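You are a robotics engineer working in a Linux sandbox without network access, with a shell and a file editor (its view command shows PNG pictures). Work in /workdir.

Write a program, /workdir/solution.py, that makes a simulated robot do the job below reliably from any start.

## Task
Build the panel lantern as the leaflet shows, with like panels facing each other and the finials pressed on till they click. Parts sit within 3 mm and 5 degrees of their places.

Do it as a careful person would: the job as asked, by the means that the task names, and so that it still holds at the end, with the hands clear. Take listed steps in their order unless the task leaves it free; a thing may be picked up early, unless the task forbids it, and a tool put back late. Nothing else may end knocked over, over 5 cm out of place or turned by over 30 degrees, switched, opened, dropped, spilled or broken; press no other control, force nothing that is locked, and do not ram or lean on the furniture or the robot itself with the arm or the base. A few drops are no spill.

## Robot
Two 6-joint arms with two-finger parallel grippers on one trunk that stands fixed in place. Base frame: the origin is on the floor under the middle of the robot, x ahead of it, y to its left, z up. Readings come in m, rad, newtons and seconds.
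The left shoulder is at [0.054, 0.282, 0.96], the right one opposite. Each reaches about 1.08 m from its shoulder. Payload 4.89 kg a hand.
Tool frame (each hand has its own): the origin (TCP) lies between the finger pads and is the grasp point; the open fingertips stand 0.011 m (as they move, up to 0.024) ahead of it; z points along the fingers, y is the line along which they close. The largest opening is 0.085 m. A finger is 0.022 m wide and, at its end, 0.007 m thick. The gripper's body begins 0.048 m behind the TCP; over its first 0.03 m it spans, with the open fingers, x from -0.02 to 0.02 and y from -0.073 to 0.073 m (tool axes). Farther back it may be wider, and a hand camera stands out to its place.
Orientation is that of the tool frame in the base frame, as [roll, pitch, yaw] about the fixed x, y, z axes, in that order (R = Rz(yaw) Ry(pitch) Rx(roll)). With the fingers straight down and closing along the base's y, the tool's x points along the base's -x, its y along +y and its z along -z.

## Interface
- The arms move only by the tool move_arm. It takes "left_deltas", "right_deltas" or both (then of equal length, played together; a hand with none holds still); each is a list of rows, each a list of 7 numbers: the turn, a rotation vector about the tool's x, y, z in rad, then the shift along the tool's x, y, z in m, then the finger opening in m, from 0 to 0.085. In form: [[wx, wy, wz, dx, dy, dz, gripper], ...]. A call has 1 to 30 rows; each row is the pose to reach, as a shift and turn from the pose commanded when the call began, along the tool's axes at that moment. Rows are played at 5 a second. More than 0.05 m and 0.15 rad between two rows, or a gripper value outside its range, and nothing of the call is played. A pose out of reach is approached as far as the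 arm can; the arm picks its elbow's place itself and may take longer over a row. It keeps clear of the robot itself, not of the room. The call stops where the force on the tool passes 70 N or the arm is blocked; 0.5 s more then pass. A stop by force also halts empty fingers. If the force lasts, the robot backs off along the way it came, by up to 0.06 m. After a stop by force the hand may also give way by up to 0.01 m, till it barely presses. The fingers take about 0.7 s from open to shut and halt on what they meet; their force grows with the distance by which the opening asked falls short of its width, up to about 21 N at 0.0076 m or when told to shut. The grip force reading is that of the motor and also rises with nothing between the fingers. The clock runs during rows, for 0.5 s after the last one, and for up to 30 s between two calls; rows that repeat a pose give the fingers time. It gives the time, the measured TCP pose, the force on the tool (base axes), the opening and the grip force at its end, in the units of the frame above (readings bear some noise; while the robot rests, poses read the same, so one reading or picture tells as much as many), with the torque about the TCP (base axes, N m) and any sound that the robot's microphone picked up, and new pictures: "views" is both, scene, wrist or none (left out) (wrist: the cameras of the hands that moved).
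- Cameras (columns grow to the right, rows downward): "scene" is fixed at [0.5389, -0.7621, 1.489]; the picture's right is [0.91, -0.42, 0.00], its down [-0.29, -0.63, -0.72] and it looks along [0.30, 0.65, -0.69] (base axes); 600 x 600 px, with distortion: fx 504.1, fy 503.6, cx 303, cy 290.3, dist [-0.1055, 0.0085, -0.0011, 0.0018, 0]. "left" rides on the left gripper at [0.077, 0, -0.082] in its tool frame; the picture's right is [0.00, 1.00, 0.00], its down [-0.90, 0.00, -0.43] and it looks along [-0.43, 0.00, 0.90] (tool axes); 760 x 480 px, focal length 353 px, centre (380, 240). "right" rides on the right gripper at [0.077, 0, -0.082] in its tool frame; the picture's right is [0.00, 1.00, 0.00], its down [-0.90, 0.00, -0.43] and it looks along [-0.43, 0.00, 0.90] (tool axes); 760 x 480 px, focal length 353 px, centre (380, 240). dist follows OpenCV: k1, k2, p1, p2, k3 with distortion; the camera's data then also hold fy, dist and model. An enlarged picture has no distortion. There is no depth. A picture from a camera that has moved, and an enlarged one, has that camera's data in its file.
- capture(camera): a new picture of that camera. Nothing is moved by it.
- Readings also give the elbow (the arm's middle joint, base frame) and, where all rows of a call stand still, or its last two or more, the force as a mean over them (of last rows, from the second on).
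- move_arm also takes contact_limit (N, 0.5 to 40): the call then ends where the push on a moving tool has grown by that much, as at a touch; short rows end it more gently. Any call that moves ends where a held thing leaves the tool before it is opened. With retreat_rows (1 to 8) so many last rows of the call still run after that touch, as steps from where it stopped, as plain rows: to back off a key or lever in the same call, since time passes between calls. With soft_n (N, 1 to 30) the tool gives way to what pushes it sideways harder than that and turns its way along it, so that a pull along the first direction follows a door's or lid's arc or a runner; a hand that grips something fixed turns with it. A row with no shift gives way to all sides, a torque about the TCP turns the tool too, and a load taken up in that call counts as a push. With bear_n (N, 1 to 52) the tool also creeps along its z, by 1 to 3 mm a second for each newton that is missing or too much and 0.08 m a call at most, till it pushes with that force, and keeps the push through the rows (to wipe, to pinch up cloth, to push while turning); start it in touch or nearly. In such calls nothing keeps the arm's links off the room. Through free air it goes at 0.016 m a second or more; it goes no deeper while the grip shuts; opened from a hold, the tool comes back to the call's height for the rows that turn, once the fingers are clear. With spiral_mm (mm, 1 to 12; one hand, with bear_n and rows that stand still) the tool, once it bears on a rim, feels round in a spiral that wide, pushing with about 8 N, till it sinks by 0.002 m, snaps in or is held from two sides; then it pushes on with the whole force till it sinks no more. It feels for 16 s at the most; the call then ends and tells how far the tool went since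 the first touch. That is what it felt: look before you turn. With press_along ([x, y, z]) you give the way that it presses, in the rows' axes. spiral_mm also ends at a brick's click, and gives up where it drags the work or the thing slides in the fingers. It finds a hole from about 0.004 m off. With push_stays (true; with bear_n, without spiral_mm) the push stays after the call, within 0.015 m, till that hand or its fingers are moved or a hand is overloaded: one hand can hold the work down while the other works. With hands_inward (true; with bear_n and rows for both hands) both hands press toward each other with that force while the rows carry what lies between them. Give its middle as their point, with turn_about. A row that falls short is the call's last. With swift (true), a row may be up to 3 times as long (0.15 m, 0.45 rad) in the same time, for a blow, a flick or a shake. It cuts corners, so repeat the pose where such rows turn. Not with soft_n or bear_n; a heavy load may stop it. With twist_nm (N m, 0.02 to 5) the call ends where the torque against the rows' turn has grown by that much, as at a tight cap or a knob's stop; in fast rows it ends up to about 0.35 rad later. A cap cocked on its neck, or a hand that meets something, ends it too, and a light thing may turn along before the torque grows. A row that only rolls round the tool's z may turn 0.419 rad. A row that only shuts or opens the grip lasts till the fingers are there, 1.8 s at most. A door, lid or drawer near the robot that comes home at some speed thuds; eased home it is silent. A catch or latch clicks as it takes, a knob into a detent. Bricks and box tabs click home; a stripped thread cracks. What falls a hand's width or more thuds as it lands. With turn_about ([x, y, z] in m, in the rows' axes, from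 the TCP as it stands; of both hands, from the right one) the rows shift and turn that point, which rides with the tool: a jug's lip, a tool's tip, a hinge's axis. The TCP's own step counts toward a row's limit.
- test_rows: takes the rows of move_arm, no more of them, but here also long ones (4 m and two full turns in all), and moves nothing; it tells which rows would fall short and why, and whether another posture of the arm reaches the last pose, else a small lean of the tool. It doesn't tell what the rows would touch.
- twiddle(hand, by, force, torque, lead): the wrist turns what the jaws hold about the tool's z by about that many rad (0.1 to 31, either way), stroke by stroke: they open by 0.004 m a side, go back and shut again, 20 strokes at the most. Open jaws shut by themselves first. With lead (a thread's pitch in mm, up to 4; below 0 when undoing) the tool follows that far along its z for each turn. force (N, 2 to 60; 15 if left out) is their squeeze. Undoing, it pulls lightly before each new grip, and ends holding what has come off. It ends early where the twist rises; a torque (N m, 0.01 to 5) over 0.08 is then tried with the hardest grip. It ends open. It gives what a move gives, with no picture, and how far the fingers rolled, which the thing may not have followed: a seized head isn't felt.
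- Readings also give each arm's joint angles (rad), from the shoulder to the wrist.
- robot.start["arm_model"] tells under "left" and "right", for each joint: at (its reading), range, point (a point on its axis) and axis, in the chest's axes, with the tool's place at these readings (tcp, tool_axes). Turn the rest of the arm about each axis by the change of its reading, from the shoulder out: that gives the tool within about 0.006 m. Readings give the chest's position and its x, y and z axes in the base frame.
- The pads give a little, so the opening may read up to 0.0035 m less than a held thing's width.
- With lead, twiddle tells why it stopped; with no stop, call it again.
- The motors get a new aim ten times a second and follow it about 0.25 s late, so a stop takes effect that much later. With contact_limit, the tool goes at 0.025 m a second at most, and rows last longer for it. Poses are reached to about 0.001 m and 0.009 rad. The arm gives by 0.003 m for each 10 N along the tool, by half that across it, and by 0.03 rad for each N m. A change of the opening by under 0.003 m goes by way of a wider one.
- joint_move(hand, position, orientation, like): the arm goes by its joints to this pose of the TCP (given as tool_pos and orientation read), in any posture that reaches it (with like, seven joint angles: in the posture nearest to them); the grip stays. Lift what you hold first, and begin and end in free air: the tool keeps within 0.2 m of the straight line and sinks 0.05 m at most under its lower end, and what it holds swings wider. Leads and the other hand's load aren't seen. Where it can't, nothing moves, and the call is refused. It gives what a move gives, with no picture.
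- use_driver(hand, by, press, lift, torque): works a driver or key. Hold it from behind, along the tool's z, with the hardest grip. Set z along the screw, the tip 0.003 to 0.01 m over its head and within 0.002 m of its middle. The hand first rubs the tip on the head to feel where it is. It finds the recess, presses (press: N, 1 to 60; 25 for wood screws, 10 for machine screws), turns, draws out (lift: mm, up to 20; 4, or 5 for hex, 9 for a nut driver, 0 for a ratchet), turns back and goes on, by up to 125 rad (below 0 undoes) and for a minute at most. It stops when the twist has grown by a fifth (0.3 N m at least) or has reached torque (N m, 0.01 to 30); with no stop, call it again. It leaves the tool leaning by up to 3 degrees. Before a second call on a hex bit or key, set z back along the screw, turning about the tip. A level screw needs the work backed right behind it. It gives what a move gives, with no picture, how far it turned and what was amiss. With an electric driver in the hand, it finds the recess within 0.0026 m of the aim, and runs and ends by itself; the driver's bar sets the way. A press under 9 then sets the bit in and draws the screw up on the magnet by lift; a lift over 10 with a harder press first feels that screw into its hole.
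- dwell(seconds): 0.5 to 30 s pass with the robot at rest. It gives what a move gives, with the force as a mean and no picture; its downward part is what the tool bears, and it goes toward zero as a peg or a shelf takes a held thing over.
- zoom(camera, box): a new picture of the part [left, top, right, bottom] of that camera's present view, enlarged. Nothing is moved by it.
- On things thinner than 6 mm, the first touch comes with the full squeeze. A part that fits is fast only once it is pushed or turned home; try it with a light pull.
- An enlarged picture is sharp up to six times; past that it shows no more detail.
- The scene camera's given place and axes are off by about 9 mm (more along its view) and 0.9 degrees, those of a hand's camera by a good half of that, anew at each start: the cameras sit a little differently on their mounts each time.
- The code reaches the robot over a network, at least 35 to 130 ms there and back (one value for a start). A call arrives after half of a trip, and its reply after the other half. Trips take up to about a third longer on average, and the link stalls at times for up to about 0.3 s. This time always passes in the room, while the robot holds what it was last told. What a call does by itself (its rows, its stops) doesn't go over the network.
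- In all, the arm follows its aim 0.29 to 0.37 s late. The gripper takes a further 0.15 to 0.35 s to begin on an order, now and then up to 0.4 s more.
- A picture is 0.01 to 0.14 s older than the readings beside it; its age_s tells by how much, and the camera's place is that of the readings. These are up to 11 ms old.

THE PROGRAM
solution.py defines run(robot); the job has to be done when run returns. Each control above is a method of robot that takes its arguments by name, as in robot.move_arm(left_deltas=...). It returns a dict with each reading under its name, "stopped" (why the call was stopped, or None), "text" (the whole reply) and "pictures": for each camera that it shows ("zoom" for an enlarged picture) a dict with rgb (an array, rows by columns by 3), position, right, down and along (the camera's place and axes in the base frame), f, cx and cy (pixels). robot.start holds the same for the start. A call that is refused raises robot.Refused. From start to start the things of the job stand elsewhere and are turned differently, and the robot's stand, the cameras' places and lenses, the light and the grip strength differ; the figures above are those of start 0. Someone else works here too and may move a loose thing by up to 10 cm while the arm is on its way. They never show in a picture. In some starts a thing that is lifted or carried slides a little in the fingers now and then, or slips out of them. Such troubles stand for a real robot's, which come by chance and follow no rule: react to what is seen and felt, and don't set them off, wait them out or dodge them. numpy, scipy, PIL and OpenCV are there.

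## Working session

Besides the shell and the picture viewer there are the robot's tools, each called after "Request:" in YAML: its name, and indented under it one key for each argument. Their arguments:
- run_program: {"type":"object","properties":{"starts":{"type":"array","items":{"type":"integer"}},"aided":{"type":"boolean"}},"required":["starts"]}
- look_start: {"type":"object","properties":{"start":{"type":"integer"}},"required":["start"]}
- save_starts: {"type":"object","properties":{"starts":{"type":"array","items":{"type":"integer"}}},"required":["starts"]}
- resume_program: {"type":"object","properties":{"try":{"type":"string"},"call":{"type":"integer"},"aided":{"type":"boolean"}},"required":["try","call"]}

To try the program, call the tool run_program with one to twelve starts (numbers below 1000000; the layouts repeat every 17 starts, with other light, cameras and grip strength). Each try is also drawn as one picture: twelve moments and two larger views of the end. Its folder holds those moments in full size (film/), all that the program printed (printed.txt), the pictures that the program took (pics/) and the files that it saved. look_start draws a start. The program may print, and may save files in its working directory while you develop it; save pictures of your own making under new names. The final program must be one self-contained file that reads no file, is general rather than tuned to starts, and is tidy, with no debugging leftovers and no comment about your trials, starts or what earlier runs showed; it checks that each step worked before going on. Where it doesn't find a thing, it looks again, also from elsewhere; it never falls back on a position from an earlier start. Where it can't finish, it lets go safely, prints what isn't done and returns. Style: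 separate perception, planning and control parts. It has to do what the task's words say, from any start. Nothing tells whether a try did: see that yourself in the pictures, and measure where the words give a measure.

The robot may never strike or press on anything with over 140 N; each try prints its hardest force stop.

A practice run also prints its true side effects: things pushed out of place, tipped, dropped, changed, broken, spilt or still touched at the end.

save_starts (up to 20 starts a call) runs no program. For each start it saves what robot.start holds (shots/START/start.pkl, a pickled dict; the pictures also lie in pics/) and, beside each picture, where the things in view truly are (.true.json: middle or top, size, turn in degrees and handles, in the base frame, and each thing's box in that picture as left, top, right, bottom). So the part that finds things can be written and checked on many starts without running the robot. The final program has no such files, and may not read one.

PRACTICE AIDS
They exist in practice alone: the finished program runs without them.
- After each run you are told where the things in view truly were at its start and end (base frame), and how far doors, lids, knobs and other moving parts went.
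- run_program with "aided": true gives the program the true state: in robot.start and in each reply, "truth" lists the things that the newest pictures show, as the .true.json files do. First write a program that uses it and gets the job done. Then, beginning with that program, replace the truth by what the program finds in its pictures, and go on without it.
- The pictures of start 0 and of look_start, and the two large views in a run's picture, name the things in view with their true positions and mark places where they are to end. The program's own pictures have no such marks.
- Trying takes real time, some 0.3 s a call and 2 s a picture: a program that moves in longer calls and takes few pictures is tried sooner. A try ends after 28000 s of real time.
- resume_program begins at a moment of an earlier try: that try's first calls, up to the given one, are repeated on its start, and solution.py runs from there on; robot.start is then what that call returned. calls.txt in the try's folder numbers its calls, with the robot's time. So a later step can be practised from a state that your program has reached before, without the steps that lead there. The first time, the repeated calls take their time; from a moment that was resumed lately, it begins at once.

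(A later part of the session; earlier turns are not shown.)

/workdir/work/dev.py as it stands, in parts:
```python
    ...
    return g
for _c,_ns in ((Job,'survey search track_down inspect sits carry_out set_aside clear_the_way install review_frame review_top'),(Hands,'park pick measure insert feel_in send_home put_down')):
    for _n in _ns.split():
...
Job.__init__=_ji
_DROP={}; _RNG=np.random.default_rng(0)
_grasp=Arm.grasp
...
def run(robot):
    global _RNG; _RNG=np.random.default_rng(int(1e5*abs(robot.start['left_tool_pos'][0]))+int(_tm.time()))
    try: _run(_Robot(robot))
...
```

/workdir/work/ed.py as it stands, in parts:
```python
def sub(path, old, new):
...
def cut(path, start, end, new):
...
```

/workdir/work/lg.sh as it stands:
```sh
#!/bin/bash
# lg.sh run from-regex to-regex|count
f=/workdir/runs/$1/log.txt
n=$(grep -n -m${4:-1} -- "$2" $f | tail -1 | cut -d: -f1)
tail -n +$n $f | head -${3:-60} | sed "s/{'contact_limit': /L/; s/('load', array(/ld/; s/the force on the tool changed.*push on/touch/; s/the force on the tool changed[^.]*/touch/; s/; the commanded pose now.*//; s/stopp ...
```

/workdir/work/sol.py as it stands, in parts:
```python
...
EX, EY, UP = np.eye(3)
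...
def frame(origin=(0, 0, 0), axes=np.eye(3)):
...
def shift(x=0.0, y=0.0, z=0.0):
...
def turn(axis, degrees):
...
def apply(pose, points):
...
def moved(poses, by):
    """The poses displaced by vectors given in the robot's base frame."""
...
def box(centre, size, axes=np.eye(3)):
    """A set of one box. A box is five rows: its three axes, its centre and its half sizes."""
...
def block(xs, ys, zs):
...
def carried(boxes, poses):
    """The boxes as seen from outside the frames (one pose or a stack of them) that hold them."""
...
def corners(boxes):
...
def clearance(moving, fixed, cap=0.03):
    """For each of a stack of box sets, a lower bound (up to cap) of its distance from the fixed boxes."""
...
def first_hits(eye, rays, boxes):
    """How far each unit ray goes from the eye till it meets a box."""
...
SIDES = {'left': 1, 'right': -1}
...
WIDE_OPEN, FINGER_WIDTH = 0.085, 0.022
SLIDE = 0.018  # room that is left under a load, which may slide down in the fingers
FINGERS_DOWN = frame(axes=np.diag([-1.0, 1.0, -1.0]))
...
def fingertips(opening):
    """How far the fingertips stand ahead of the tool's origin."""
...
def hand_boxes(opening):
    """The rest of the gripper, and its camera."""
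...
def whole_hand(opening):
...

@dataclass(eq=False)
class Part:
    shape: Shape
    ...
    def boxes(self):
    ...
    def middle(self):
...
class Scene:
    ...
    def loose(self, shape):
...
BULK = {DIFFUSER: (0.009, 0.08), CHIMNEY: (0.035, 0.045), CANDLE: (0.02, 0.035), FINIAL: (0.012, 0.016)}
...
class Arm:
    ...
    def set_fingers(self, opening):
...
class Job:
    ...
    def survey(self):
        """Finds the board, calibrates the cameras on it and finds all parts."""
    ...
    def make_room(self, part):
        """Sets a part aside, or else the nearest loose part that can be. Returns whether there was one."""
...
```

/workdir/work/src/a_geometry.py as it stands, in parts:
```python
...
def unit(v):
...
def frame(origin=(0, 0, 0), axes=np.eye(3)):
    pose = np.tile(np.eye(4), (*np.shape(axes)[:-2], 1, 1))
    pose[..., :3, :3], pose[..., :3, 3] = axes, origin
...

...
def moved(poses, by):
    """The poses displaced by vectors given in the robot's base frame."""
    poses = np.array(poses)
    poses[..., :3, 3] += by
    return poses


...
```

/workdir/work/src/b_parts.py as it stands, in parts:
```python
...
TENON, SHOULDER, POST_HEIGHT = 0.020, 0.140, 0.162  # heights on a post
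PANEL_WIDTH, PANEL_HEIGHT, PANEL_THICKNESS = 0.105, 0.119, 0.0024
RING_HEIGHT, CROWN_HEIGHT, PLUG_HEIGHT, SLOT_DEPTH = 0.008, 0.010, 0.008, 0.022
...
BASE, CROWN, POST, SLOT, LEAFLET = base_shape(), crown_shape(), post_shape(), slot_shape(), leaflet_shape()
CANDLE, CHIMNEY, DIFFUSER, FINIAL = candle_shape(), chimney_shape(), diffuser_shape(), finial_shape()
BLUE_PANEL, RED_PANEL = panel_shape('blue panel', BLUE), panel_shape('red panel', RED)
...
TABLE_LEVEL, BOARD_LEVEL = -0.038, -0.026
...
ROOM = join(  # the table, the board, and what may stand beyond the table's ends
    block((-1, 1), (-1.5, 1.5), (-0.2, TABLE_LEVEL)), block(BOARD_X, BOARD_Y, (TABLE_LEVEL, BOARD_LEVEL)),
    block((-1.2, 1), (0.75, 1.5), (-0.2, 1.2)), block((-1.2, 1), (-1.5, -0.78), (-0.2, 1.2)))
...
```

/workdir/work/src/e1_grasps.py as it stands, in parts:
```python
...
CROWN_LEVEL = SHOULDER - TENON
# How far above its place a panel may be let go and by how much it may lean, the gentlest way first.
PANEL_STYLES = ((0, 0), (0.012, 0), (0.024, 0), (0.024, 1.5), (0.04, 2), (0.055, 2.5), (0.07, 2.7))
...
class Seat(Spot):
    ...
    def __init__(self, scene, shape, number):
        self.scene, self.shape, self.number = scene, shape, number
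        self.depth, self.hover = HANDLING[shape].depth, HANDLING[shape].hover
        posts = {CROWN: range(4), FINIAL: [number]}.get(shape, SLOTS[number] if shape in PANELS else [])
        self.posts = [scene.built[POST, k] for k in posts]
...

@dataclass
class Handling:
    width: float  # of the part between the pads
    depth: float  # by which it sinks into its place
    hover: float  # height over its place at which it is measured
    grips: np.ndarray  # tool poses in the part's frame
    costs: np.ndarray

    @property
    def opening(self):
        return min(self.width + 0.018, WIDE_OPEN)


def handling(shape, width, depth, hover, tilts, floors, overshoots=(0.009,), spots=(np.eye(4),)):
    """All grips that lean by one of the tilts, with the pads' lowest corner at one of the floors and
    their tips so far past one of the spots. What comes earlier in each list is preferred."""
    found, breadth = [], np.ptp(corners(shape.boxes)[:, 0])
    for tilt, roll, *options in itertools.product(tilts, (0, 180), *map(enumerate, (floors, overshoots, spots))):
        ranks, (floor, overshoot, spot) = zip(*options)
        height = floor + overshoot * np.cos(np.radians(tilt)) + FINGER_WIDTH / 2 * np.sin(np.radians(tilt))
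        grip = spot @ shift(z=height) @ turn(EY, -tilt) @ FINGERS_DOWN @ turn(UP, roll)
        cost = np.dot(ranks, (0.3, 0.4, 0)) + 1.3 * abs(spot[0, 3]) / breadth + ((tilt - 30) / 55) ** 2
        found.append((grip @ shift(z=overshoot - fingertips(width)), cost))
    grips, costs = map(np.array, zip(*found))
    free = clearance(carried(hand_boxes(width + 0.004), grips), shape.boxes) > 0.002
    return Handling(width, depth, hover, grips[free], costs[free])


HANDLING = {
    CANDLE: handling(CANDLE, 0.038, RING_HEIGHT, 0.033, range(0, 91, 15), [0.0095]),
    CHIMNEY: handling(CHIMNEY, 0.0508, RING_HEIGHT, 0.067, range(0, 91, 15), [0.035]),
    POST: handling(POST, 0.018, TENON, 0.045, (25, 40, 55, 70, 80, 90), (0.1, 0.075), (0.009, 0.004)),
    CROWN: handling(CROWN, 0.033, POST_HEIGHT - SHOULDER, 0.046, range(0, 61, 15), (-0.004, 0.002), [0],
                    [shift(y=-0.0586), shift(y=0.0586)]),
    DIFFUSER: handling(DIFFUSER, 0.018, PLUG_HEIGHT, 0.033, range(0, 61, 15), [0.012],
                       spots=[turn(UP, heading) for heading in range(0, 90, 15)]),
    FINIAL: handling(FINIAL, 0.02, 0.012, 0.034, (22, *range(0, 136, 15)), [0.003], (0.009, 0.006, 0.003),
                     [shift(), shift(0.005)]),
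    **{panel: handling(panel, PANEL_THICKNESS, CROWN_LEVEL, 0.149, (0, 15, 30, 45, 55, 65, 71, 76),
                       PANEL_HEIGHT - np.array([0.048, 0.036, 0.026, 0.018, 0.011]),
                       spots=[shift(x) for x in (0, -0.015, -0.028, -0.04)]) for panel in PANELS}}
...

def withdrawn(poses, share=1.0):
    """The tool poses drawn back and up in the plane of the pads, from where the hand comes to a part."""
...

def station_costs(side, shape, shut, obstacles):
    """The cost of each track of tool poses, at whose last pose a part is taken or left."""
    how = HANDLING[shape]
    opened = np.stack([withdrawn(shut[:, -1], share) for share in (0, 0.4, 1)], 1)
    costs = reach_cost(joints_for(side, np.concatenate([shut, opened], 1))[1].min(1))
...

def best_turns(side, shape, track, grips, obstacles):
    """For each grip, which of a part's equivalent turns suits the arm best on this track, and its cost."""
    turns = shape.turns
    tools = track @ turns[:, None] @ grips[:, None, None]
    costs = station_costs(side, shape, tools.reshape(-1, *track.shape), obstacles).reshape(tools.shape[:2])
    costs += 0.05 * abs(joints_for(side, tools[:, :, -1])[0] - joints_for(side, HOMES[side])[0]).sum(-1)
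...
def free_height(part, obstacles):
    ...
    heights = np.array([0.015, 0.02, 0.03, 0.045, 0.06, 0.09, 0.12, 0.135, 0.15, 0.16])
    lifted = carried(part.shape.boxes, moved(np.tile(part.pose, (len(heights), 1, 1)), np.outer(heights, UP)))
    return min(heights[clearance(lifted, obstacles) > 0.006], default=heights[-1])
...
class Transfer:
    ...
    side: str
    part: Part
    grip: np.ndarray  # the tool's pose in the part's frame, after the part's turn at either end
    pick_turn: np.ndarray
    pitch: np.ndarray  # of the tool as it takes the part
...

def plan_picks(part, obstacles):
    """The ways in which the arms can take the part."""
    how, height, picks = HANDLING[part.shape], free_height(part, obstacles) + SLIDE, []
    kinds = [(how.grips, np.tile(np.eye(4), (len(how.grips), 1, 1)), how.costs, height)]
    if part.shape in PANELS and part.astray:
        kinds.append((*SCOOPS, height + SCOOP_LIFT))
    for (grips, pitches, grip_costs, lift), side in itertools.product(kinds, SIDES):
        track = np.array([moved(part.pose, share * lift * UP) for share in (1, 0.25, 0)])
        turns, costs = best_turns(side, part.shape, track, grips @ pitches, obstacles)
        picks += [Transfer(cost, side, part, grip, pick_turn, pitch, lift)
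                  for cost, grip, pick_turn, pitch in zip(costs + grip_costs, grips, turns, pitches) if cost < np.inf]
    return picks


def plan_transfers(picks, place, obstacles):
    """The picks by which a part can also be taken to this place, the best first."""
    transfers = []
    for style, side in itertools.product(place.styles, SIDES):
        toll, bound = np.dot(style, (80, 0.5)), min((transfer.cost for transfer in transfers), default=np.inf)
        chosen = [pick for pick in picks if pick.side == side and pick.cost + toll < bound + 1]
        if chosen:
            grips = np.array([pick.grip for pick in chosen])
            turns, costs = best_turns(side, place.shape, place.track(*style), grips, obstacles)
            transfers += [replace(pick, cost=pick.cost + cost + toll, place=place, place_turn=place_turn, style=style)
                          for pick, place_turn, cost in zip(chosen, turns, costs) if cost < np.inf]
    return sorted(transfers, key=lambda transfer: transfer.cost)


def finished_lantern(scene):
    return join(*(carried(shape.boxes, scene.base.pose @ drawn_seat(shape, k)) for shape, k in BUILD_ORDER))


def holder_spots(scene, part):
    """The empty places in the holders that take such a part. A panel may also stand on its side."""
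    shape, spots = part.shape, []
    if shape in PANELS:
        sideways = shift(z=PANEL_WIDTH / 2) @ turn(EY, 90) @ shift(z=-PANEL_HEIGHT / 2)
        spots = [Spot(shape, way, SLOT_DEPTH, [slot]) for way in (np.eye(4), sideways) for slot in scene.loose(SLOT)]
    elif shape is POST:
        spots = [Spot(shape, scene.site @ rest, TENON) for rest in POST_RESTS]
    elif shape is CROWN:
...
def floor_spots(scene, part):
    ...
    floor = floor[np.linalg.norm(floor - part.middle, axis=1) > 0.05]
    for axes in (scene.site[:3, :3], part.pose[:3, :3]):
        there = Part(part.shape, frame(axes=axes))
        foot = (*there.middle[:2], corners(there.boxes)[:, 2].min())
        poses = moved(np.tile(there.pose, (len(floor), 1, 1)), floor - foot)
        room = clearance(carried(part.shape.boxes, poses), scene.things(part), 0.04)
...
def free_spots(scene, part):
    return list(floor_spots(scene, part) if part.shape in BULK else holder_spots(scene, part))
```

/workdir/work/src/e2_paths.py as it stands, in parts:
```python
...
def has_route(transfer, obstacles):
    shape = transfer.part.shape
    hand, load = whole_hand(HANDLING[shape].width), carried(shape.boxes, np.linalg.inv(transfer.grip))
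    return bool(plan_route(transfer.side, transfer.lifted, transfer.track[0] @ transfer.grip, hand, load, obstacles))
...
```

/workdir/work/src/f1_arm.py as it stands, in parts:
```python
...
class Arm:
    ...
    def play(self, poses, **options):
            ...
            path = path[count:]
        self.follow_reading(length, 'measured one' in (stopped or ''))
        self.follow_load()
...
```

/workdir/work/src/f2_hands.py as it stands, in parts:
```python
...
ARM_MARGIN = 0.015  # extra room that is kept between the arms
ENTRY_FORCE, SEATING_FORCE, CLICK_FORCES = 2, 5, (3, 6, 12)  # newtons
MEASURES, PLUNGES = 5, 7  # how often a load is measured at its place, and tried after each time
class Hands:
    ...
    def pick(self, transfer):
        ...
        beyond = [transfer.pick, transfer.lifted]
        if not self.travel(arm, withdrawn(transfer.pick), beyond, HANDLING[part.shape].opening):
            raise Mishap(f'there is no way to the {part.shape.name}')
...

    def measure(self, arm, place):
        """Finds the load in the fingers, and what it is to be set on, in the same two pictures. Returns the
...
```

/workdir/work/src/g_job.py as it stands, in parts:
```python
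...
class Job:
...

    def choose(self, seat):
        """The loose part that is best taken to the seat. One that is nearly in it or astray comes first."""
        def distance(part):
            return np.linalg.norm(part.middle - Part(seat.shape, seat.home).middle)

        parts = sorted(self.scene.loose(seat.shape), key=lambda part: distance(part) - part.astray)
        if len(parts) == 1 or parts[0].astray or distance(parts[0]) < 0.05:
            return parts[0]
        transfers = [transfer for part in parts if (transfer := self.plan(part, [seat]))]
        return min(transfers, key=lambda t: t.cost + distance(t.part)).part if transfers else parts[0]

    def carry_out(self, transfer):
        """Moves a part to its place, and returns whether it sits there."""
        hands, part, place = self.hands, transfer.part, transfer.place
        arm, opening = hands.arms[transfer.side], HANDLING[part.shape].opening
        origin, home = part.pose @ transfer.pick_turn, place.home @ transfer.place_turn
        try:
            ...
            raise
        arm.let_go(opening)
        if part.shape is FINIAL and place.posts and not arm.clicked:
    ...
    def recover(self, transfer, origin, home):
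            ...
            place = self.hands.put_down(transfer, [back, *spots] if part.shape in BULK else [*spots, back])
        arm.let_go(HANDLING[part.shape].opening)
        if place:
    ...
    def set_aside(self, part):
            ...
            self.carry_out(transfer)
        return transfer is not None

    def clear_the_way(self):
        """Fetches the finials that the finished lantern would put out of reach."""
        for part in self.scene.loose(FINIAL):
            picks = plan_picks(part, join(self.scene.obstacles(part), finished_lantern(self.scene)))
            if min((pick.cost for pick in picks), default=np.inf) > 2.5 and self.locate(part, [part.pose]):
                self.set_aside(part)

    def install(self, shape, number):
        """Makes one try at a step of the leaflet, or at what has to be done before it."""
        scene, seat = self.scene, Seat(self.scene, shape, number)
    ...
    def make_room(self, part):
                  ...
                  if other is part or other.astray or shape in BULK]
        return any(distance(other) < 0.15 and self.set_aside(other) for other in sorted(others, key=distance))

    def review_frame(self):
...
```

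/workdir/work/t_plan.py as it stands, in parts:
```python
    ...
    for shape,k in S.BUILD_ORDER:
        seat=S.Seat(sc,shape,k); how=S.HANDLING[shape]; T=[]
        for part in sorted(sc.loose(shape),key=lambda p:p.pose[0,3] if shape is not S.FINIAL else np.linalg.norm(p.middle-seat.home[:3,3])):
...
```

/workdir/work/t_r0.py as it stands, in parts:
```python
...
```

View /workdir/work/m.png

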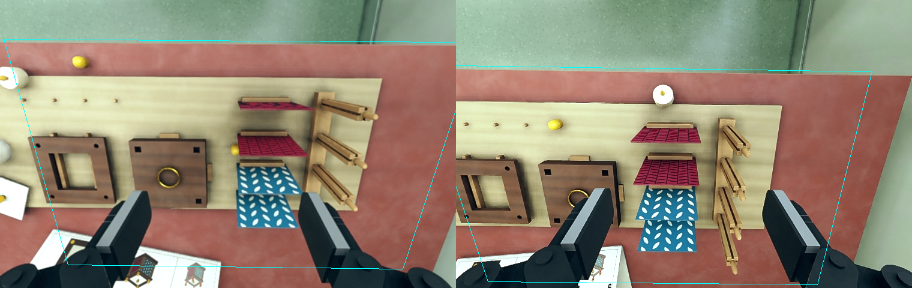

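```bash
cd /workdir/work; python3 - <<'E'
from ed import *
sub('b_parts.py',"block((-1, 1), (-1.5, 1.5), (-0.2, TABLE_LEVEL))","block((TABLE_X[0], 1), (-1.5, 1.5), (-0.3, TABLE_LEVEL))")
sub('e1_grasps.py',"        self.depth, self.hover = HANDLING[shape].depth, HANDLING[shape].hover\n","        self.depth, self.hover = SINKING[shape]\n")
sub('e1_grasps.py',"# How far above its place a panel","""# By how much each part sinks into its place, and at which height over it it is measured.
SINKING = {CANDLE: (RING_HEIGHT, 0.033), CHIMNEY: (RING_HEIGHT, 0.067), POST: (TENON, 0.045),
           **{panel: (CROWN_LEVEL, 0.149) for panel in PANELS}, CROWN: (POST_HEIGHT - SHOULDER, 0.046),
           DIFFUSER: (PLUG_HEIGHT, 0.033), FINIAL: (0.012, 0.034)}
# How far above its place a panel""")
cut('e1_grasps.py',"@dataclass\nclass Handling","def withdrawn(poses",'''@dataclass
class Handling:
    """A family of grips."""
    width: float  # of the part between the pads
    opening: float
    grips: np.ndarray = None  # tool poses in the part's frame
    costs: np.ndarray = None
    pitches: np.ndarray = None  # of the tool from its grip as it takes the part, which then swings into line
    sag: float = 0.0  # by which the part may hang lower for that


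def handling(shape, width, tilts, floors, overshoots=(0.009,), spots=(np.eye(4),), spare=0.018, toll=0):
    """All grips that lean by one of the tilts, with the pads' lowest corner at one of the floors and
    their tips so far past one of the spots. What comes earlier in each list is preferred."""
    found, breadth = [], np.ptp(corners(shape.boxes)[:, 0])
    for tilt, roll, *options in itertools.product(tilts, (0, 180), *map(enumerate, (floors, overshoots, spots))):
        ranks, (floor, overshoot, spot) = zip(*options)
        height = floor + overshoot * np.cos(np.radians(tilt)) + FINGER_WIDTH / 2 * np.sin(np.radians(tilt))
        grip = spot @ shift(z=height) @ turn(EY, -tilt) @ FINGERS_DOWN @ turn(UP, roll)
        cost = toll + np.dot(ranks, (0.3, 0.4, 0)) + 1.3 * abs(spot[0, 3]) / breadth + ((tilt - 30) / 55) ** 2
        found.append((grip @ shift(z=overshoot - fingertips(width)), cost))
    grips, costs = map(np.array, zip(*found))
    free = clearance(carried(hand_boxes(width + 0.004), grips), shape.boxes) > 0.002
    return Handling(width, width + spare, grips[free], costs[free], np.tile(np.eye(4), (free.sum(), 1, 1)))


def scooping(opening=0.02):
    """Shallow grips on the edges of a panel that lies low. The hand is pitched to keep off the floor
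    as one finger goes under the edge."""
    half, found = PANEL_WIDTH / 2, []
    edges = [*(shift(x, 0, PANEL_HEIGHT) for x in (0, -0.03)),
             *(shift(-half, 0, z) @ turn(EY, -90) for z in (0.06, 0.095)),
             shift(0.005 - half, 0, PANEL_HEIGHT - 0.005) @ turn(EY, -45)]
    for edge, roll, depth, pitch in itertools.product(edges, (0, 180), (0.016, 0.011, 0.007), (0, 15, 27, 36, 45, 54)):
        to_edge = shift(z=fingertips(PANEL_THICKNESS) - depth)
        grip = edge @ FINGERS_DOWN @ turn(UP, roll) @ np.linalg.inv(to_edge)
        for sign in (-1, 1):
            pitched = to_edge @ turn(EX, sign * pitch) @ shift(y=sign * 0.007) @ np.linalg.inv(to_edge)
            if clearance(carried(whole_hand(opening), (grip @ pitched)[None]), RED_PANEL.boxes) > 0.001:
                found.append((grip, 3 - 100 * depth + (pitch / 45) ** 2, pitched))
    return Handling(PANEL_THICKNESS, opening, *map(np.array, zip(*found)), sag=0.085)


HANDLING = {
    CANDLE: handling(CANDLE, 0.038, range(0, 91, 15), [0.0095]),
    CHIMNEY: handling(CHIMNEY, 0.0508, range(0, 91, 15), [0.035]),
    POST: handling(POST, 0.018, (25, 40, 55, 70, 80, 90), (0.1, 0.075), (0.009, 0.004)),
    CROWN: handling(CROWN, 0.033, range(0, 61, 15), [-0.004], [0], [shift(y=-0.0586), shift(y=0.0586)]),
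    DIFFUSER: handling(DIFFUSER, 0.018, range(0, 61, 15), [0.012], spots=[turn(UP, by) for by in range(0, 90, 15)]),
    FINIAL: handling(FINIAL, 0.02, (22, *range(0, 136, 15)), [0.003], (0.009, 0.006, 0.003), [shift(), shift(0.005)]),
    **dict.fromkeys(PANELS, handling(RED_PANEL, PANEL_THICKNESS, (0, 15, 30, 45, 55, 65, 71, 76),
                                     PANEL_HEIGHT - np.array([0.048, 0.036, 0.026, 0.018, 0.011]),
                                     spots=[shift(x) for x in (0, -0.015, -0.028, -0.04)]))}
MAKESHIFT = {  # further grips, for parts that are astray
    POST: handling(POST, 0.018, range(45, 136, 15), (0.09, 0.115, 0.07, 0.05, 0.03), (0.004, -0.001), spare=0.009, toll=1),
    CROWN: handling(CROWN, 0.033, range(0, 46, 15), (-0.004, 0.0025), [0],
                    [shift(x, y) for x in (0, -0.02, 0.02) for y in (-0.0586, 0.0586)], spare=0.011, toll=1),
    **dict.fromkeys(PANELS, scooping())}
LEAST_REACH = 0.004


''')
sub('e1_grasps.py',"def station_costs(side, shape, shut, obstacles):","def station_costs(side, how, shut, obstacles):")
sub('e1_grasps.py',"    how = HANDLING[shape]\n    opened","    opened")
sub('e1_grasps.py',"def best_turns(side, shape, track, grips, obstacles):","def best_turns(side, how, track, turns, grips, obstacles):")
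sub('e1_grasps.py',"    turns = shape.turns\n    tools","    tools")
sub('e1_grasps.py',"station_costs(side, shape, tools","station_costs(side, how, tools")
sub('e1_grasps.py',"    part: Part\n    grip:","    part: Part\n    how: Handling\n    grip:")
cut('e1_grasps.py',"def plan_picks","def finished_lantern",'''def plan_picks(part, obstacles):
    """The ways in which the arms can take the part."""
    shape, height, picks = part.shape, free_height(part, obstacles) + SLIDE, []
    families = [HANDLING[shape], MAKESHIFT[shape]] if part.astray and shape in MAKESHIFT else [HANDLING[shape]]
    for how, side in itertools.product(families, SIDES):
        track = np.array([moved(part.pose, share * (height + how.sag) * UP) for share in (1, 0.25, 0)])
        turns, costs = best_turns(side, how, track, shape.turns, how.grips @ how.pitches, obstacles)
        picks += [Transfer(cost, side, part, how, *option, height + how.sag)
                  for cost, *option in zip(costs + how.costs, how.grips, turns, how.pitches) if cost < np.inf]
    return picks


def plan_transfers(picks, place, obstacles):
    """The picks by which a part can also be taken to this place, the best first."""
    transfers, families = [], dict.fromkeys((pick.side, pick.how) for pick in picks)
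    for style, (side, how) in itertools.product(place.styles, families):
        toll, bound = np.dot(style, (80, 0.5)), min((transfer.cost for transfer in transfers), default=np.inf)
        chosen = [pick for pick in picks if (pick.side, pick.how) == (side, how) and pick.cost + toll < bound + 1]
        if chosen:
            grips = np.array([pick.grip for pick in chosen])
            turns, costs = best_turns(side, how, place.track(*style), place.shape.turns, grips, obstacles)
            transfers += [replace(pick, cost=pick.cost + cost + toll, place=place, place_turn=place_turn, style=style)
                          for pick, place_turn, cost in zip(chosen, turns, costs) if cost < np.inf]
    return sorted(transfers, key=lambda transfer: transfer.cost)


DRAG_LENGTHS = (0.012, 0.03, 0.06, 0.09, 0.12, 0.16, 0.22)
DRAG_TURNS = np.array([turn(UP, heading) @ turn(EY, -tilt) @ FINGERS_DOWN @ turn(UP, roll) @ shift(z=-fingertips(0))
                       for heading in range(0, 360, 30) for tilt in (0, 22, 45) for roll in (0, 180)])


def plan_drags(part, scene):
    """Ways to drag a part with the shut fingertips to where it can be taken: arm, tool pose and shift."""
    obstacles, floor = scene.obstacles(part), carried(ROOM[:1], scene.site)
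    least = min(clearance(part.boxes[None], obstacles)[0], 0) - 0.002
    over = [part.middle + share * (point - part.middle) + 0.2 * UP for point in part.points for share in (0.4, 0.75)]
    tops = [point - UP * min(first_hits(point, -UP[None], part.boxes)[0], 1) for point in over]
    tops = np.unique(np.round([top for top in tops if top[2] > part.middle[2] - 0.1], 3), axis=0)
    turns = frame(axes=scene.site[:3, :3]) @ DRAG_TURNS
    touches = np.concatenate([moved(turns, top + np.outer(abs(turns[:, 2, 0]), FINGER_WIDTH / 2 * UP)) for top in tops])
    for length, heading in itertools.product(DRAG_LENGTHS, range(0, 360, 30)):
        steps = np.outer(np.linspace(length, 0, 2 + int(length / 0.02)), (scene.site @ turn(UP, heading))[:3, 0])
        there = replace(part, pose=moved(part.pose, steps[0]))
        if (clearance(box(there.middle + 0.02 * scene.site[:3, 0] * -1, (0, 0, 0.5))[None], floor) < 0
                and clearance(carried(part.boxes, frame(steps, np.tile(np.eye(3), (len(steps), 1, 1)))), obstacles).min() > least
                and len(plan_picks(there, obstacles)) > 2):
            tracks = np.stack([withdrawn(moved(touches, steps[0])), *(moved(touches, step) for step in steps)], 1)
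            for side in SIDES:
                costs = station_costs(side, Handling(0, 0), tracks, obstacles) - touches[:, 2, 2] * -2
                if costs.min() < np.inf:
                    yield side, touches[costs.argmin()], steps[0]


''')
sub('e1_grasps.py',"@dataclass\nclass Handling","@dataclass(eq=False)\nclass Handling")
sub('e1_grasps.py',"""    for axes in (scene.site[:3, :3], part.pose[:3, :3]):
""","""    ways = [turn(EX, 90), turn(EX, -90)] if part.shape is POST else [np.eye(4)]
    for axes in (*((scene.site @ way)[:3, :3] for way in ways), *[part.pose[:3, :3]] * (part.shape in BULK)):
""")
sub('e1_grasps.py',"    return list(floor_spots(scene, part) if part.shape in BULK else holder_spots(scene, part))","    return [*holder_spots(scene, part), *(floor_spots(scene, part) if part.shape in (POST, *BULK) else ())]")
sub('e2_paths.py',"""    shape = transfer.part.shape
    hand, load = whole_hand(HANDLING[shape].width), carried(shape.boxes,""","""    hand, load = whole_hand(transfer.how.width), carried(transfer.part.shape.boxes,""")
sub('f2_hands.py',"beyond, HANDLING[part.shape].opening):","beyond, transfer.how.opening):")
sub('g_job.py',"arm, opening = hands.arms[transfer.side], HANDLING[part.shape].opening","arm = hands.arms[transfer.side]")
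sub('g_job.py',"arm.let_go(opening)","arm.let_go(transfer.how.opening)")
sub('g_job.py',"arm.let_go(HANDLING[part.shape].opening)","arm.let_go(transfer.how.opening)")
sub('f2_hands.py',"    def measure(self",'''    def drag(self, side, touch, by):
        """Presses the shut fingertips on a part and draws it along. Returns whether the hand got there."""
        arm = self.arms[side]
        if not self.travel(arm, withdrawn(touch), [touch, moved(touch, by)], 0.0):
            return False
        if arm.move(moved(touch, 0.005 * UP), 0.005, contact_limit=ENTRY_FORCE):
            arm.move(moved(touch, -0.008 * UP), 0.001, contact_limit=ENTRY_FORCE)
            arm.move(moved(arm.aim, by), 0.005, bear_n=DRAG_FORCE, press_along=(-arm.aim[2, :3]).tolist())
        arm.move(withdrawn(arm.aim), 0.008)
        return True

    def measure(self''')
sub('f2_hands.py',"ENTRY_FORCE, SEATING_FORCE, CLICK_FORCES = 2, 5, (3, 6, 12)","ENTRY_FORCE, DRAG_FORCE, SEATING_FORCE, CLICK_FORCES = 2, 3, 5, (3, 6, 12)")
sub('f1_arm.py',"'measured one' in (stopped or ''))","'measured one' in (stopped or '') or 'bear_n' in options)")
sub('g_job.py',"""        return transfer is not None
""","""        return transfer is not None

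    def drag_free(self, part):
        \"\"\"Drags a part that is astray to where it can be taken. Returns whether there was a way to.\"\"\"
        for side, touch, by in itertools.islice(plan_drags(part, self.scene), 6) if part.astray else ():
            if self.hands.drag(side, touch, by):
                part.pose = moved(part.pose, by)
                self.locate(part, [])
                return True
        return False
""")
sub('g_job.py',"""        return any(distance(other) < 0.15 and self.set_aside(other) for other in sorted(others, key=distance))
""","""        near = sorted((other for other in others if distance(other) < 0.15), key=distance)
        return any(self.set_aside(other) or self.drag_free(other) for other in near)
""")
cut('g_job.py',"    def choose(","    def carry_out",'''    def choose(self, seat):
        """The loose part that is best taken to the seat. One that is nearly in it comes first, and so does
        one that is astray, unless it has to wait till the others are out of its way."""
        def distance(part):
            return np.linalg.norm(part.middle - Part(seat.shape, seat.home).middle)

        parts = sorted(self.scene.loose(seat.shape), key=distance)
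        if len(parts) == 1 or distance(parts[0]) < 0.05:
            return parts[0]
        for part in parts:
            if part.astray and (distance(part) < 0.12 or plan_picks(part, self.scene.obstacles(part))):
                return part
        transfers = [transfer for part in parts if (transfer := self.plan(part, [seat]))]
        return min(transfers, key=lambda t: t.cost + distance(t.part)).part if transfers else parts[0]

''')
s=open('/workdir/work/dev.py').read()
s=s.replace("clear_the_way install","drag_free clear_the_way install").replace("'park pick","'drag park pick").replace("+int(_tm.time()))","+_SEED)").replace("_DROP={};","_SEED=0; _DROP={};")
open('/workdir/work/dev.py','w').write(s)
E
python3 build.py; sed -i 's/how=S.HANDLING\[shape\]; //' t_plan.py; cat >> t_sc.py <<'E'
    r=Rec('026_start3'); sc=scene(r); part=[p for p in sc.parts if p.shape is POST and p.middle[2]<0.78][0]; part.astray=True
    def drags(sc,part):
        t0=time.time()
        for side,touch,by in itertools.islice(plan_drags(part,sc),3): print('drag',side,((apply(touch,[0,0,.024])-sc.site[:3,3])*1000).round(),touch[:3,2],(by*1000).round(),'%.1fs'%(time.time()-t0))
        print('%.1fs'%(time.time()-t0))
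    drags(sc,part)
    for k,p in enumerate([p for p in sc.loose(POST) if p is not part]): p.pose=sc.site@drawn_seat(POST,k); sc.built[POST,k]=p
    tryit(sc,part,Seat(sc,POST,3)); drags(sc,part)
    part=sc.loose(RED_PANEL)[0]; part.astray=True; sc.parts=[p for p in sc.parts if p.shape is not FINIAL]
    part.pose=sc.site@shift(-0.14,0.0,BOARD_LEVEL+0.0012)@turn(EX,90)@shift(z=-0.06); print(len(plan_picks(part,sc.obstacles(part)))); drags(sc,part)
E
python3 t_sc.py
```

```text
Traceback (most recent call last):
  File "/workdir/work/t_sc.py", line 10, in <module>
    print(len(SCOOPS[0]))
              ^^^^^^
NameError: name 'SCOOPS' is not defined
```

```bash
cd /workdir/work; sed -i '/print(len(SCOOPS/d; /tryit(sc,part,Seat(sc,RED_PANEL,3))/d' t_sc.py; python3 t_sc.py
```

```text
3.5s
0 picks 0.1s []
   Seat [-58.  58. -20.] 0 []
   Spot [-149.  300.  -24.] 0 []
   Spot [-84. 300. -24.] 0 []
   Spot [-19. 300. -24.] 0 []
   Spot [ 46. 300. -24.] 0 []
   Spot [-135.  111.  -17.] 0 []
   Spot [-135.   81.  -17.] 0 []
   Spot [-135.  -51.  -17.] 0 []
   Spot [-135.  -81.  -17.] 0 []
drag left [-69. 260.  -4.] [-0.  -0.4 -0.9] [-160.    0.   -0.] 2.3s
drag left [-69. 260.  -4.] [-0.  -0.4 -0.9] [-220.    0.   -0.] 2.8s
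2.9s
0
drag left [-180.   46.  -23.] [ 0. -0. -1.] [-15.  26.  -0.] 2.5s
drag right [-180.   46.  -23.] [ 0. -0. -1.] [-15.  26.  -0.] 2.9s
drag left [-180.   46.  -23.] [ 0. -0. -1.] [-26.  15.  -0.] 3.6s
3.6s
```

```bash
cd /workdir/work; python3 - <<'E'
from ed import *
sub('a_geometry.py',"(*np.shape(axes)[:-2], 1, 1))","(*np.broadcast_shapes(np.shape(origin)[:-1], np.shape(axes)[:-2]), 1, 1))")
sub('a_geometry.py',"""    poses = np.array(poses)
    poses[..., :3, 3] += by
    return poses
""","""    return frame(poses[..., :3, 3] + by, poses[..., :3, :3])
""")
sub('e1_grasps.py',"moved(np.tile(part.pose, (len(heights), 1, 1)), np.outer(heights, UP))","moved(part.pose, np.outer(heights, UP))")
sub('e1_grasps.py',"moved(np.tile(there.pose, (len(floor), 1, 1)), floor - foot)","moved(there.pose, floor - foot)")
sub('e1_grasps.py',"track = np.array([moved(part.pose, share * (height + how.sag) * UP) for share in (1, 0.25, 0)])","track = moved(part.pose, np.outer((1, 0.25, 0), (height + how.sag) * UP))")
cut('e1_grasps.py',"def plan_drags","def finished_lantern",'''def touches_on(part, site):
    """Tool poses in which the shut fingertips rest on top of a part."""
    eyes = [part.middle + share * (point - part.middle) + UP for point in part.points for share in (0.4, 0.75)]
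    tops = [eye - UP * drop for eye in eyes if (drop := first_hits(eye, -UP[None], part.boxes)[0]) < np.inf]
    turns = frame(axes=site[:3, :3]) @ DRAG_TURNS
    turns = moved(turns, np.outer(abs(turns[:, 2, 0]), FINGER_WIDTH / 2 * UP))
    return np.concatenate([moved(turns, top) for top in np.unique(np.round(tops, 3), axis=0)])


def plan_drags(part, scene):
    """Ways to drag a part to where it can be taken, the shortest first: the arm, its pose and its shift."""
    obstacles, touches = scene.obstacles(part), touches_on(part, scene.site)
    least = min(clearance(part.boxes[None], obstacles)[0], 0) - 0.002
    for length, heading in itertools.product(DRAG_LENGTHS, range(0, 360, 30)):
        by = length * (scene.site @ turn(UP, heading))[:3, 0]
        steps = np.outer(np.linspace(1, 0, 2 + int(length / 0.02)), by)
        there = replace(part, pose=moved(part.pose, by))
        if (apply(np.linalg.inv(scene.site), there.middle)[0] < TABLE_X[0] + 0.025
                or clearance(carried(part.boxes, frame(steps)), obstacles).min() < least
                or len(plan_picks(there, obstacles)) < 5):
            continue
        tracks = np.stack([withdrawn(moved(touches, by)), *(moved(touches, step) for step in steps)], 1)
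        ahead = (apply_each(touches, fingertips(0) * UP) - part.middle) @ unit(by)
        for side in SIDES:
            costs = station_costs(side, Handling(0, 0), tracks, obstacles) + 2 * touches[:, 2, 2] + 10 * abs(ahead + 0.015)
            if costs.min() < np.inf:
                yield side, touches[costs.argmin()], by


''')
sub('e1_grasps.py',"(apply_each(touches, fingertips(0) * UP) - part.middle)","((touches @ shift(z=fingertips(0)))[:, :3, 3] - part.middle)")
E
cat > x_flat.py <<'E'
def _build(self):
    self.survey(); sc=self.scene; H=self.hands
    for (x,y,head) in ((-0.085,0.02,0),(0.0,0.44,-90),(-0.1,-0.30,90)):
        part=min([p for p in sc.parts if p.shape in PANELS and not p.astray],key=lambda p:p.middle[0]); shape=part.shape
        try:
            t=min(plan_picks(part,sc.obstacles(part)),key=lambda t:t.cost+(t.side=='right')*(y>-0.1)); H.pick(t); arm=H.arms[t.side]
            goal=sc.site@shift(x,y,-0.018)@turn(UP,head)@turn(EY,-25)@turn(UP,90)
            ok=any(H.travel(arm,moved(goal@tn@arm.grip,0.03*UP)) for tn in shape.turns[:2]); arm.move(moved(arm.aim,-0.03*UP),0.005,contact_limit=3)
            arm.load=None; arm.set_fingers(0.085); arm.move(arm.aim@shift(z=-0.1),0.01); self.locate(part,[])
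            for k in range(4):
                P=[p for p in sc.loose(shape) if p.astray]
                if not P: break
                try: print('room',self.make_room(P[0]))
                except Mishap as m: print(m)
        except Mishap as m: print(m)
Job.build=_build
E
python3 build.py x dev.py x_flat.py; python3 t_sc.py | tail -4
```

```text
drag left [-180.  -44.  -23.] [ 0. -0. -1.] [-15.  26.  -0.] 2.1s
drag right [-180.  -44.  -23.] [ 0. -0. -1.] [-15.  26.  -0.] 2.4s
drag left [-119.   25.  -23.] [ 0. -0. -1.] [-26.  15.  -0.] 3.1s
3.1s
```

Request:
run_program:
  starts: [5]
  aided: true

```text
start 5: the program ran to its end; ended at 642 s after 243 calls; force stops 0; side effects: none; picture: runs/027_start5/film.png
truly, at the start (base frame, m): battery candle middle [0.678, -0.179, 0.773], turned 141.0 degrees; opal chimney middle [0.825, -0.264, 0.789], turned 109.0 degrees; grooved post middle [0.719, 0.4, 0.835], turned -90.0 degrees; grooved post middle [0.784, 0.4, 0.835], turned -90.0 degrees; grooved post middle [0.849, 0.4, 0.835], turned -90.0 degrees; grooved post middle [0.914, 0.4, 0.835], turned -90.0 degrees; fabric panel middle [0.85, 0.29, 0.811], turned -90.0 degrees; fabric panel middle [0.718, 0.29, 0.812], turned -90.0 degrees; fabric panel middle [0.915, 0.29, 0.811], turned -90.0 degrees; fabric panel middle [0.785, 0.29, 0.811], turned -90.0 degrees; crown frame middle [0.864, -0.1, 0.769], turned -90.0 degrees; opal diffuser middle [0.932, -0.28, 0.765], turned -115.0 degrees; finial middle [0.815, 0.236, 0.764], turned 19.0 degrees; finial middle [0.651, -0.297, 0.752], turned 78.0 degrees; finial middle [0.649, -0.057, 0.752], turned -37.0 degrees; finial middle [0.804, -0.325, 0.752], turned 152.0 degrees
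truly, at the end (base frame, m): battery candle middle [0.678, -0.179, 0.773], turned 141.0 degrees; opal chimney middle [0.825, -0.264, 0.789], turned 109.0 degrees; grooved post middle [0.719, 0.4, 0.835], turned -90.0 degrees; grooved post middle [0.784, 0.4, 0.835], turned -90.0 degrees; grooved post middle [0.849, 0.4, 0.835], turned -90.0 degrees; grooved post middle [0.914, 0.4, 0.835], turned -90.0 degrees; fabric panel middle [0.849, 0.29, 0.811], turned -90.0 degrees; fabric panel middle [0.721, 0.288, 0.811], turned -90.0 degrees; fabric panel middle [0.914, 0.29, 0.811], turned -90.0 degrees; fabric panel middle [0.784, 0.29, 0.811], turned -90.0 degrees; crown frame middle [0.864, -0.1, 0.769], turned -90.0 degrees; opal diffuser middle [0.932, -0.28, 0.765], turned -115.0 degrees; finial middle [0.815, 0.236, 0.764], turned 19.0 degrees; finial middle [0.651, -0.297, 0.752], turned 78.0 degrees; finial middle [0.649, -0.057, 0.752], turned -37.0 degrees; finial middle [0.804, -0.325, 0.752], turned 152.0 degrees
room True
room True
room True
room True
room True
Not done: candle, chimney, post, post, post, post, blue panel, blue panel, red panel, red panel, crown, diffuser, finial, finial, finial, finial.
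t 642 s, cpu 146 s, 60 views, 243 calls, 313 MB
```

```bash
cd /workdir/work; grep -n "hunt\|> drag \|bear_n\|> carry_out\|< carry_out\|ruled\|! \|< feel_in F\|send_home F" ../runs/027_start5/log.txt | sed "s/  */ /g; s/\[ /[/g; s/'press_along.*//" | cut -c1-150; W=175 ./lg.sh 027_start5 "> carry_out.*SCOOP" 24 | grep -v view
```

```text
86: 94.1 hunt 0 red panel@[-154. 12. -25.] t90 [12, 13] vote 1.29 TRUE-fit [0.5 1.8 1.7] t90
93: 109.6 hunt 1 red panel@[-155. 14. -25.] t91 [12, 13, 14, 15, 16] vote 1.36 TRUE-fit [1.2 -0.3 2.2] t90
99: 109.6 > carry_out red panel@[-153. 13. -25.] t90 left t0 c3.8 (0, 0) SCOOP 36 to spot [-149. 190. -26.]
155: 175.6 < carry_out True
179: 225.3 hunt 2 red panel@[-4. 498. -36.] t90 [25, 26] vote 1.21 TRUE-fit [1.1 0.1 1.2] t90
186: 240.7 hunt 3 red panel@[-3. 498. -37.] t89 [25, 26, 27, 28, 29] vote 1.40 TRUE-fit [-0.6 0.7 1.6] t90
199: 285.1 #98 l 44 rows [-202.1 523.2 -10.1] e [0.4 0.3 0. ] 0.25 F [1. 0.1 4.4] w0.0 sl259 {'bear_n': 3, 
209: 299.6 hunt 4 red panel@[-209. 500. -36.] t90 [30, 31] vote 1.23 TRUE-fit [-0. -1.1 1.3] t90
216: 315.1 hunt 5 red panel@[-209. 499. -37.] t92 [30, 31, 32, 33, 34] vote 1.35 TRUE-fit [-0.4 -0.4 1.5] t90
230: 341.2 #116 l 3 rows [-178.6 549.7 -10.1] e [1.1 -0.5 0.1] 0.32 F [0.7 -1.2 4. ] w0.0 sl259 {'bear_n': 3, 
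240: 355.9 hunt 6 red panel@[-216. 503. -37.] t90 [35, 36] vote 1.24 TRUE-fit [-0. -0.1 1.8] t90
247: 371.2 hunt 7 red panel@[-216. 504. -35.] t90 [35, 36, 37, 38, 39] vote 1.35 TRUE-fit [-0.3 -0.3 -0.1] t90
254: 371.2 > carry_out red panel@[-215. 503. -37.] t90 left t90^ c6.1 (0, 0) SCOOP 36 to spot [-150. 190. -25.]
284: 421.4 ruled out [0.2 0.8 -1.7]
288: 427.5 ruled out [-0.7 -0.2 -2.8]
292: 433.9 ruled out [-1. -0.7 -3. ]
311: 448.1 < carry_out True
335: 477.9 hunt 8 red panel@[-150. 190. 34.] t178 [46, 47] vote 0.46 TRUE-fit [-0.5 -2. 0.5] t0
342: 493.0 hunt 9 red panel@[-149. 188. 37.] t178 [46, 47, 48, 49, 50] vote 0.37 TRUE-fit [-1.4 0.2 -2. ] t0
348: 493.0 > carry_out red panel@[-150. 189. 34.] t0 left t30^ c0.4 (0, 0) to spot [-149. 190. -25.]
375: 539.7 ruled out [-0.2 -0.1 0.5]
378: 542.7 ruled out [0.7 0.1 0.6]
381: 545.6 ruled out [-1.2 -0.5 0.5]
384: 548.8 ruled out [-0.5 0.3 0.6]
387: 551.8 ruled out [-0.1 1.7 0.8]
390: 554.8 ruled out [0.6 -1.8 0.6]
393: 558.0 ruled out [1.4 0.7 0.5]
395: 559.1 < feel_in False
412: 571.8 ruled out [-1.1 -0.6 0.5]
415: 574.8 ruled out [-0.3 0.6 0.3]
418: 578.3 ruled out [1.1 -0.8 -1.9]
421: 581.2 ruled out [0.6 0.4 0.5]
424: 584.5 ruled out [0.2 -1. 0.2]
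427: 587.5 ruled out [-1.6 -0.3 0.3]
430: 590.5 ruled out [-0.1 1.6 0.5]
432: 591.7 < feel_in False
449: 614.0 ruled out [-0.6 0.7 0.4]
452: 617.2 ruled out [-0.3 -1.2 0.4]
471: 630.0 < carry_out True
 109.6 > carry_out red panel@[-153. 13. -25.] t90 left t0 c3.8 (0, 0) SCOOP 36 to spot [-149. 190. -26.]
 109.6 > pick red panel@[-153. 13. -25.] t90 left t0 c3.8 (0, 0) SCOOP 36 to spot [-149. 190. -26.]
 123.5 #45 l 1 rows [-120.5 68. 123.3] e [0.4 -0.2 -2.2] 0.15 F [-0.1 0.4 0.1] w19.7 sl148 
 127.8 #46 l 16 rows [-270.8 30.4 29.3] e [2.4 0.1 2.7] 0.06 F [-0.4 -0.4 0.3] w19.7 sl135 
 127.8 fit 107 red panel [17] 0.82/134 mid [-152.2 12.8 -24.5] d0 [0.9 -0.5 0.2] dR [-0.2 0. -0. ] tilt89.9 TRUE-fit [-1.2 0.6 1.3] t90
 127.8 fit 108 red panel [17] 0.82/134 mid [-151.8 12.7 -24.6] d0 [1.2 -0.6 0.1] dR [-0.3 -0.1 -0. ] tilt89.9 TRUE-fit [-1.5 0.7 1.5] t90
 132.0 #48 l 14 rows [-224.2 34.7 -8.3] e [-0.1 -0.4 0.3] 0.25 F [-0.1 0.9 1.5] w19.7 sl173 L4} 
 133.7 #49 l 1 rows [-224.3 34.5 -8.1] e [-0.2 -0.4 0.4] 0.53 F [0.7 0.7 2.1] w6.7 sl173 
 141.7 #51 l 31 rows [-223.9 34.4 114.7] e [0.3 -0.5 0.2] 0.15 F [-1.1 -0.1 -0.9] w2.4 sl157 L10} ld[-111.3, 17.2, 33.9])) 
 141.7 > insert red panel@[-159. 12. 69.] t54 left t0 c3.8 (0, 0) SCOOP 36 to spot [-149. 190. -26.]
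 146.6 #52 l 18 rows [-150.2 219.9 159. ] e [-1. 0.2 -1.3] 0.19 F [0. -0.1 -0.1] w2.4 sl223 ld[-149.9, 190.1, 22.6])) 
 150.8 #53 r 14 rows [-223.2 119.6 109.9] e [-0.6 -0.7 -0.5] 0.25 F [0.5 -0.1 -1.1] w85.1 sl216 
 150.8 > measure left
 150.8 fit 109 slot [18, 19] 0.79/171 mid [-149.9 190.4 -14.5] d0 [-0.6 0.2 0.6] dR [-0. -0. 0.] tilt0.0 
 150.8 fit 110 slot [18, 19] 0.79/171 mid [-149.9 190.5 -14.5] d0 [-0.6 0.3 0.6] dR [-0. -0.1 0.1] tilt0.1 
 150.8 fit 111 red panel [18, 19] 0.73/183 mid [-149.6 191.2 82.8] d0 [0.5 0.6 0.7] dR [-0.3 -0. -0.1] tilt0.5 TRUE-fit [-0.8 -0.8 1. ] t1
 150.8 fit 112 red panel [18, 19] 0.74/183 mid [-149.6 191.2 82.8] d0 [0.4 0.6 2.7] dR [-0.4 0.1 -0.1] tilt0.6 TRUE-fit [-0.7 -0.8 1. ] t1
 150.8 fit 113 red panel [18, 19] 0.54/196 mid [-150.1 191. 69.6] d0 [-0.2 0.2 -2.6] dR [-0.5 0.2 -0.5] tilt0.6 TRUE-fit [-0.3 -0.5 14.3] t1
 150.8 fit 114 red panel [18, 19] 0.50/218 mid [-149.7 190.9 64.1] d0 [0.4 0.3 -0. ] dR [-0.4 -0.1 -0.2] tilt0.6 TRUE-fit [-0.6 -0.5 19.7] t1
 150.8 fit 115 red panel [18, 19] 0.48/219 mid [-149.8 190.7 58.2] d0 [0.2 -0. 2.1] dR [-0.5 -0.1 -0.3] tilt0.7 TRUE-fit [-0.5 -0.3 25.6] t1
 153.1 #56 l 1 rows [-150.9 218.9 159.9] e [-0.5 0.4 -0.5] 0.19 F [-0.7 -0.7 0.5] w2.4 sl222 ld[-150.7, 190.9, 24. ])) 
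```

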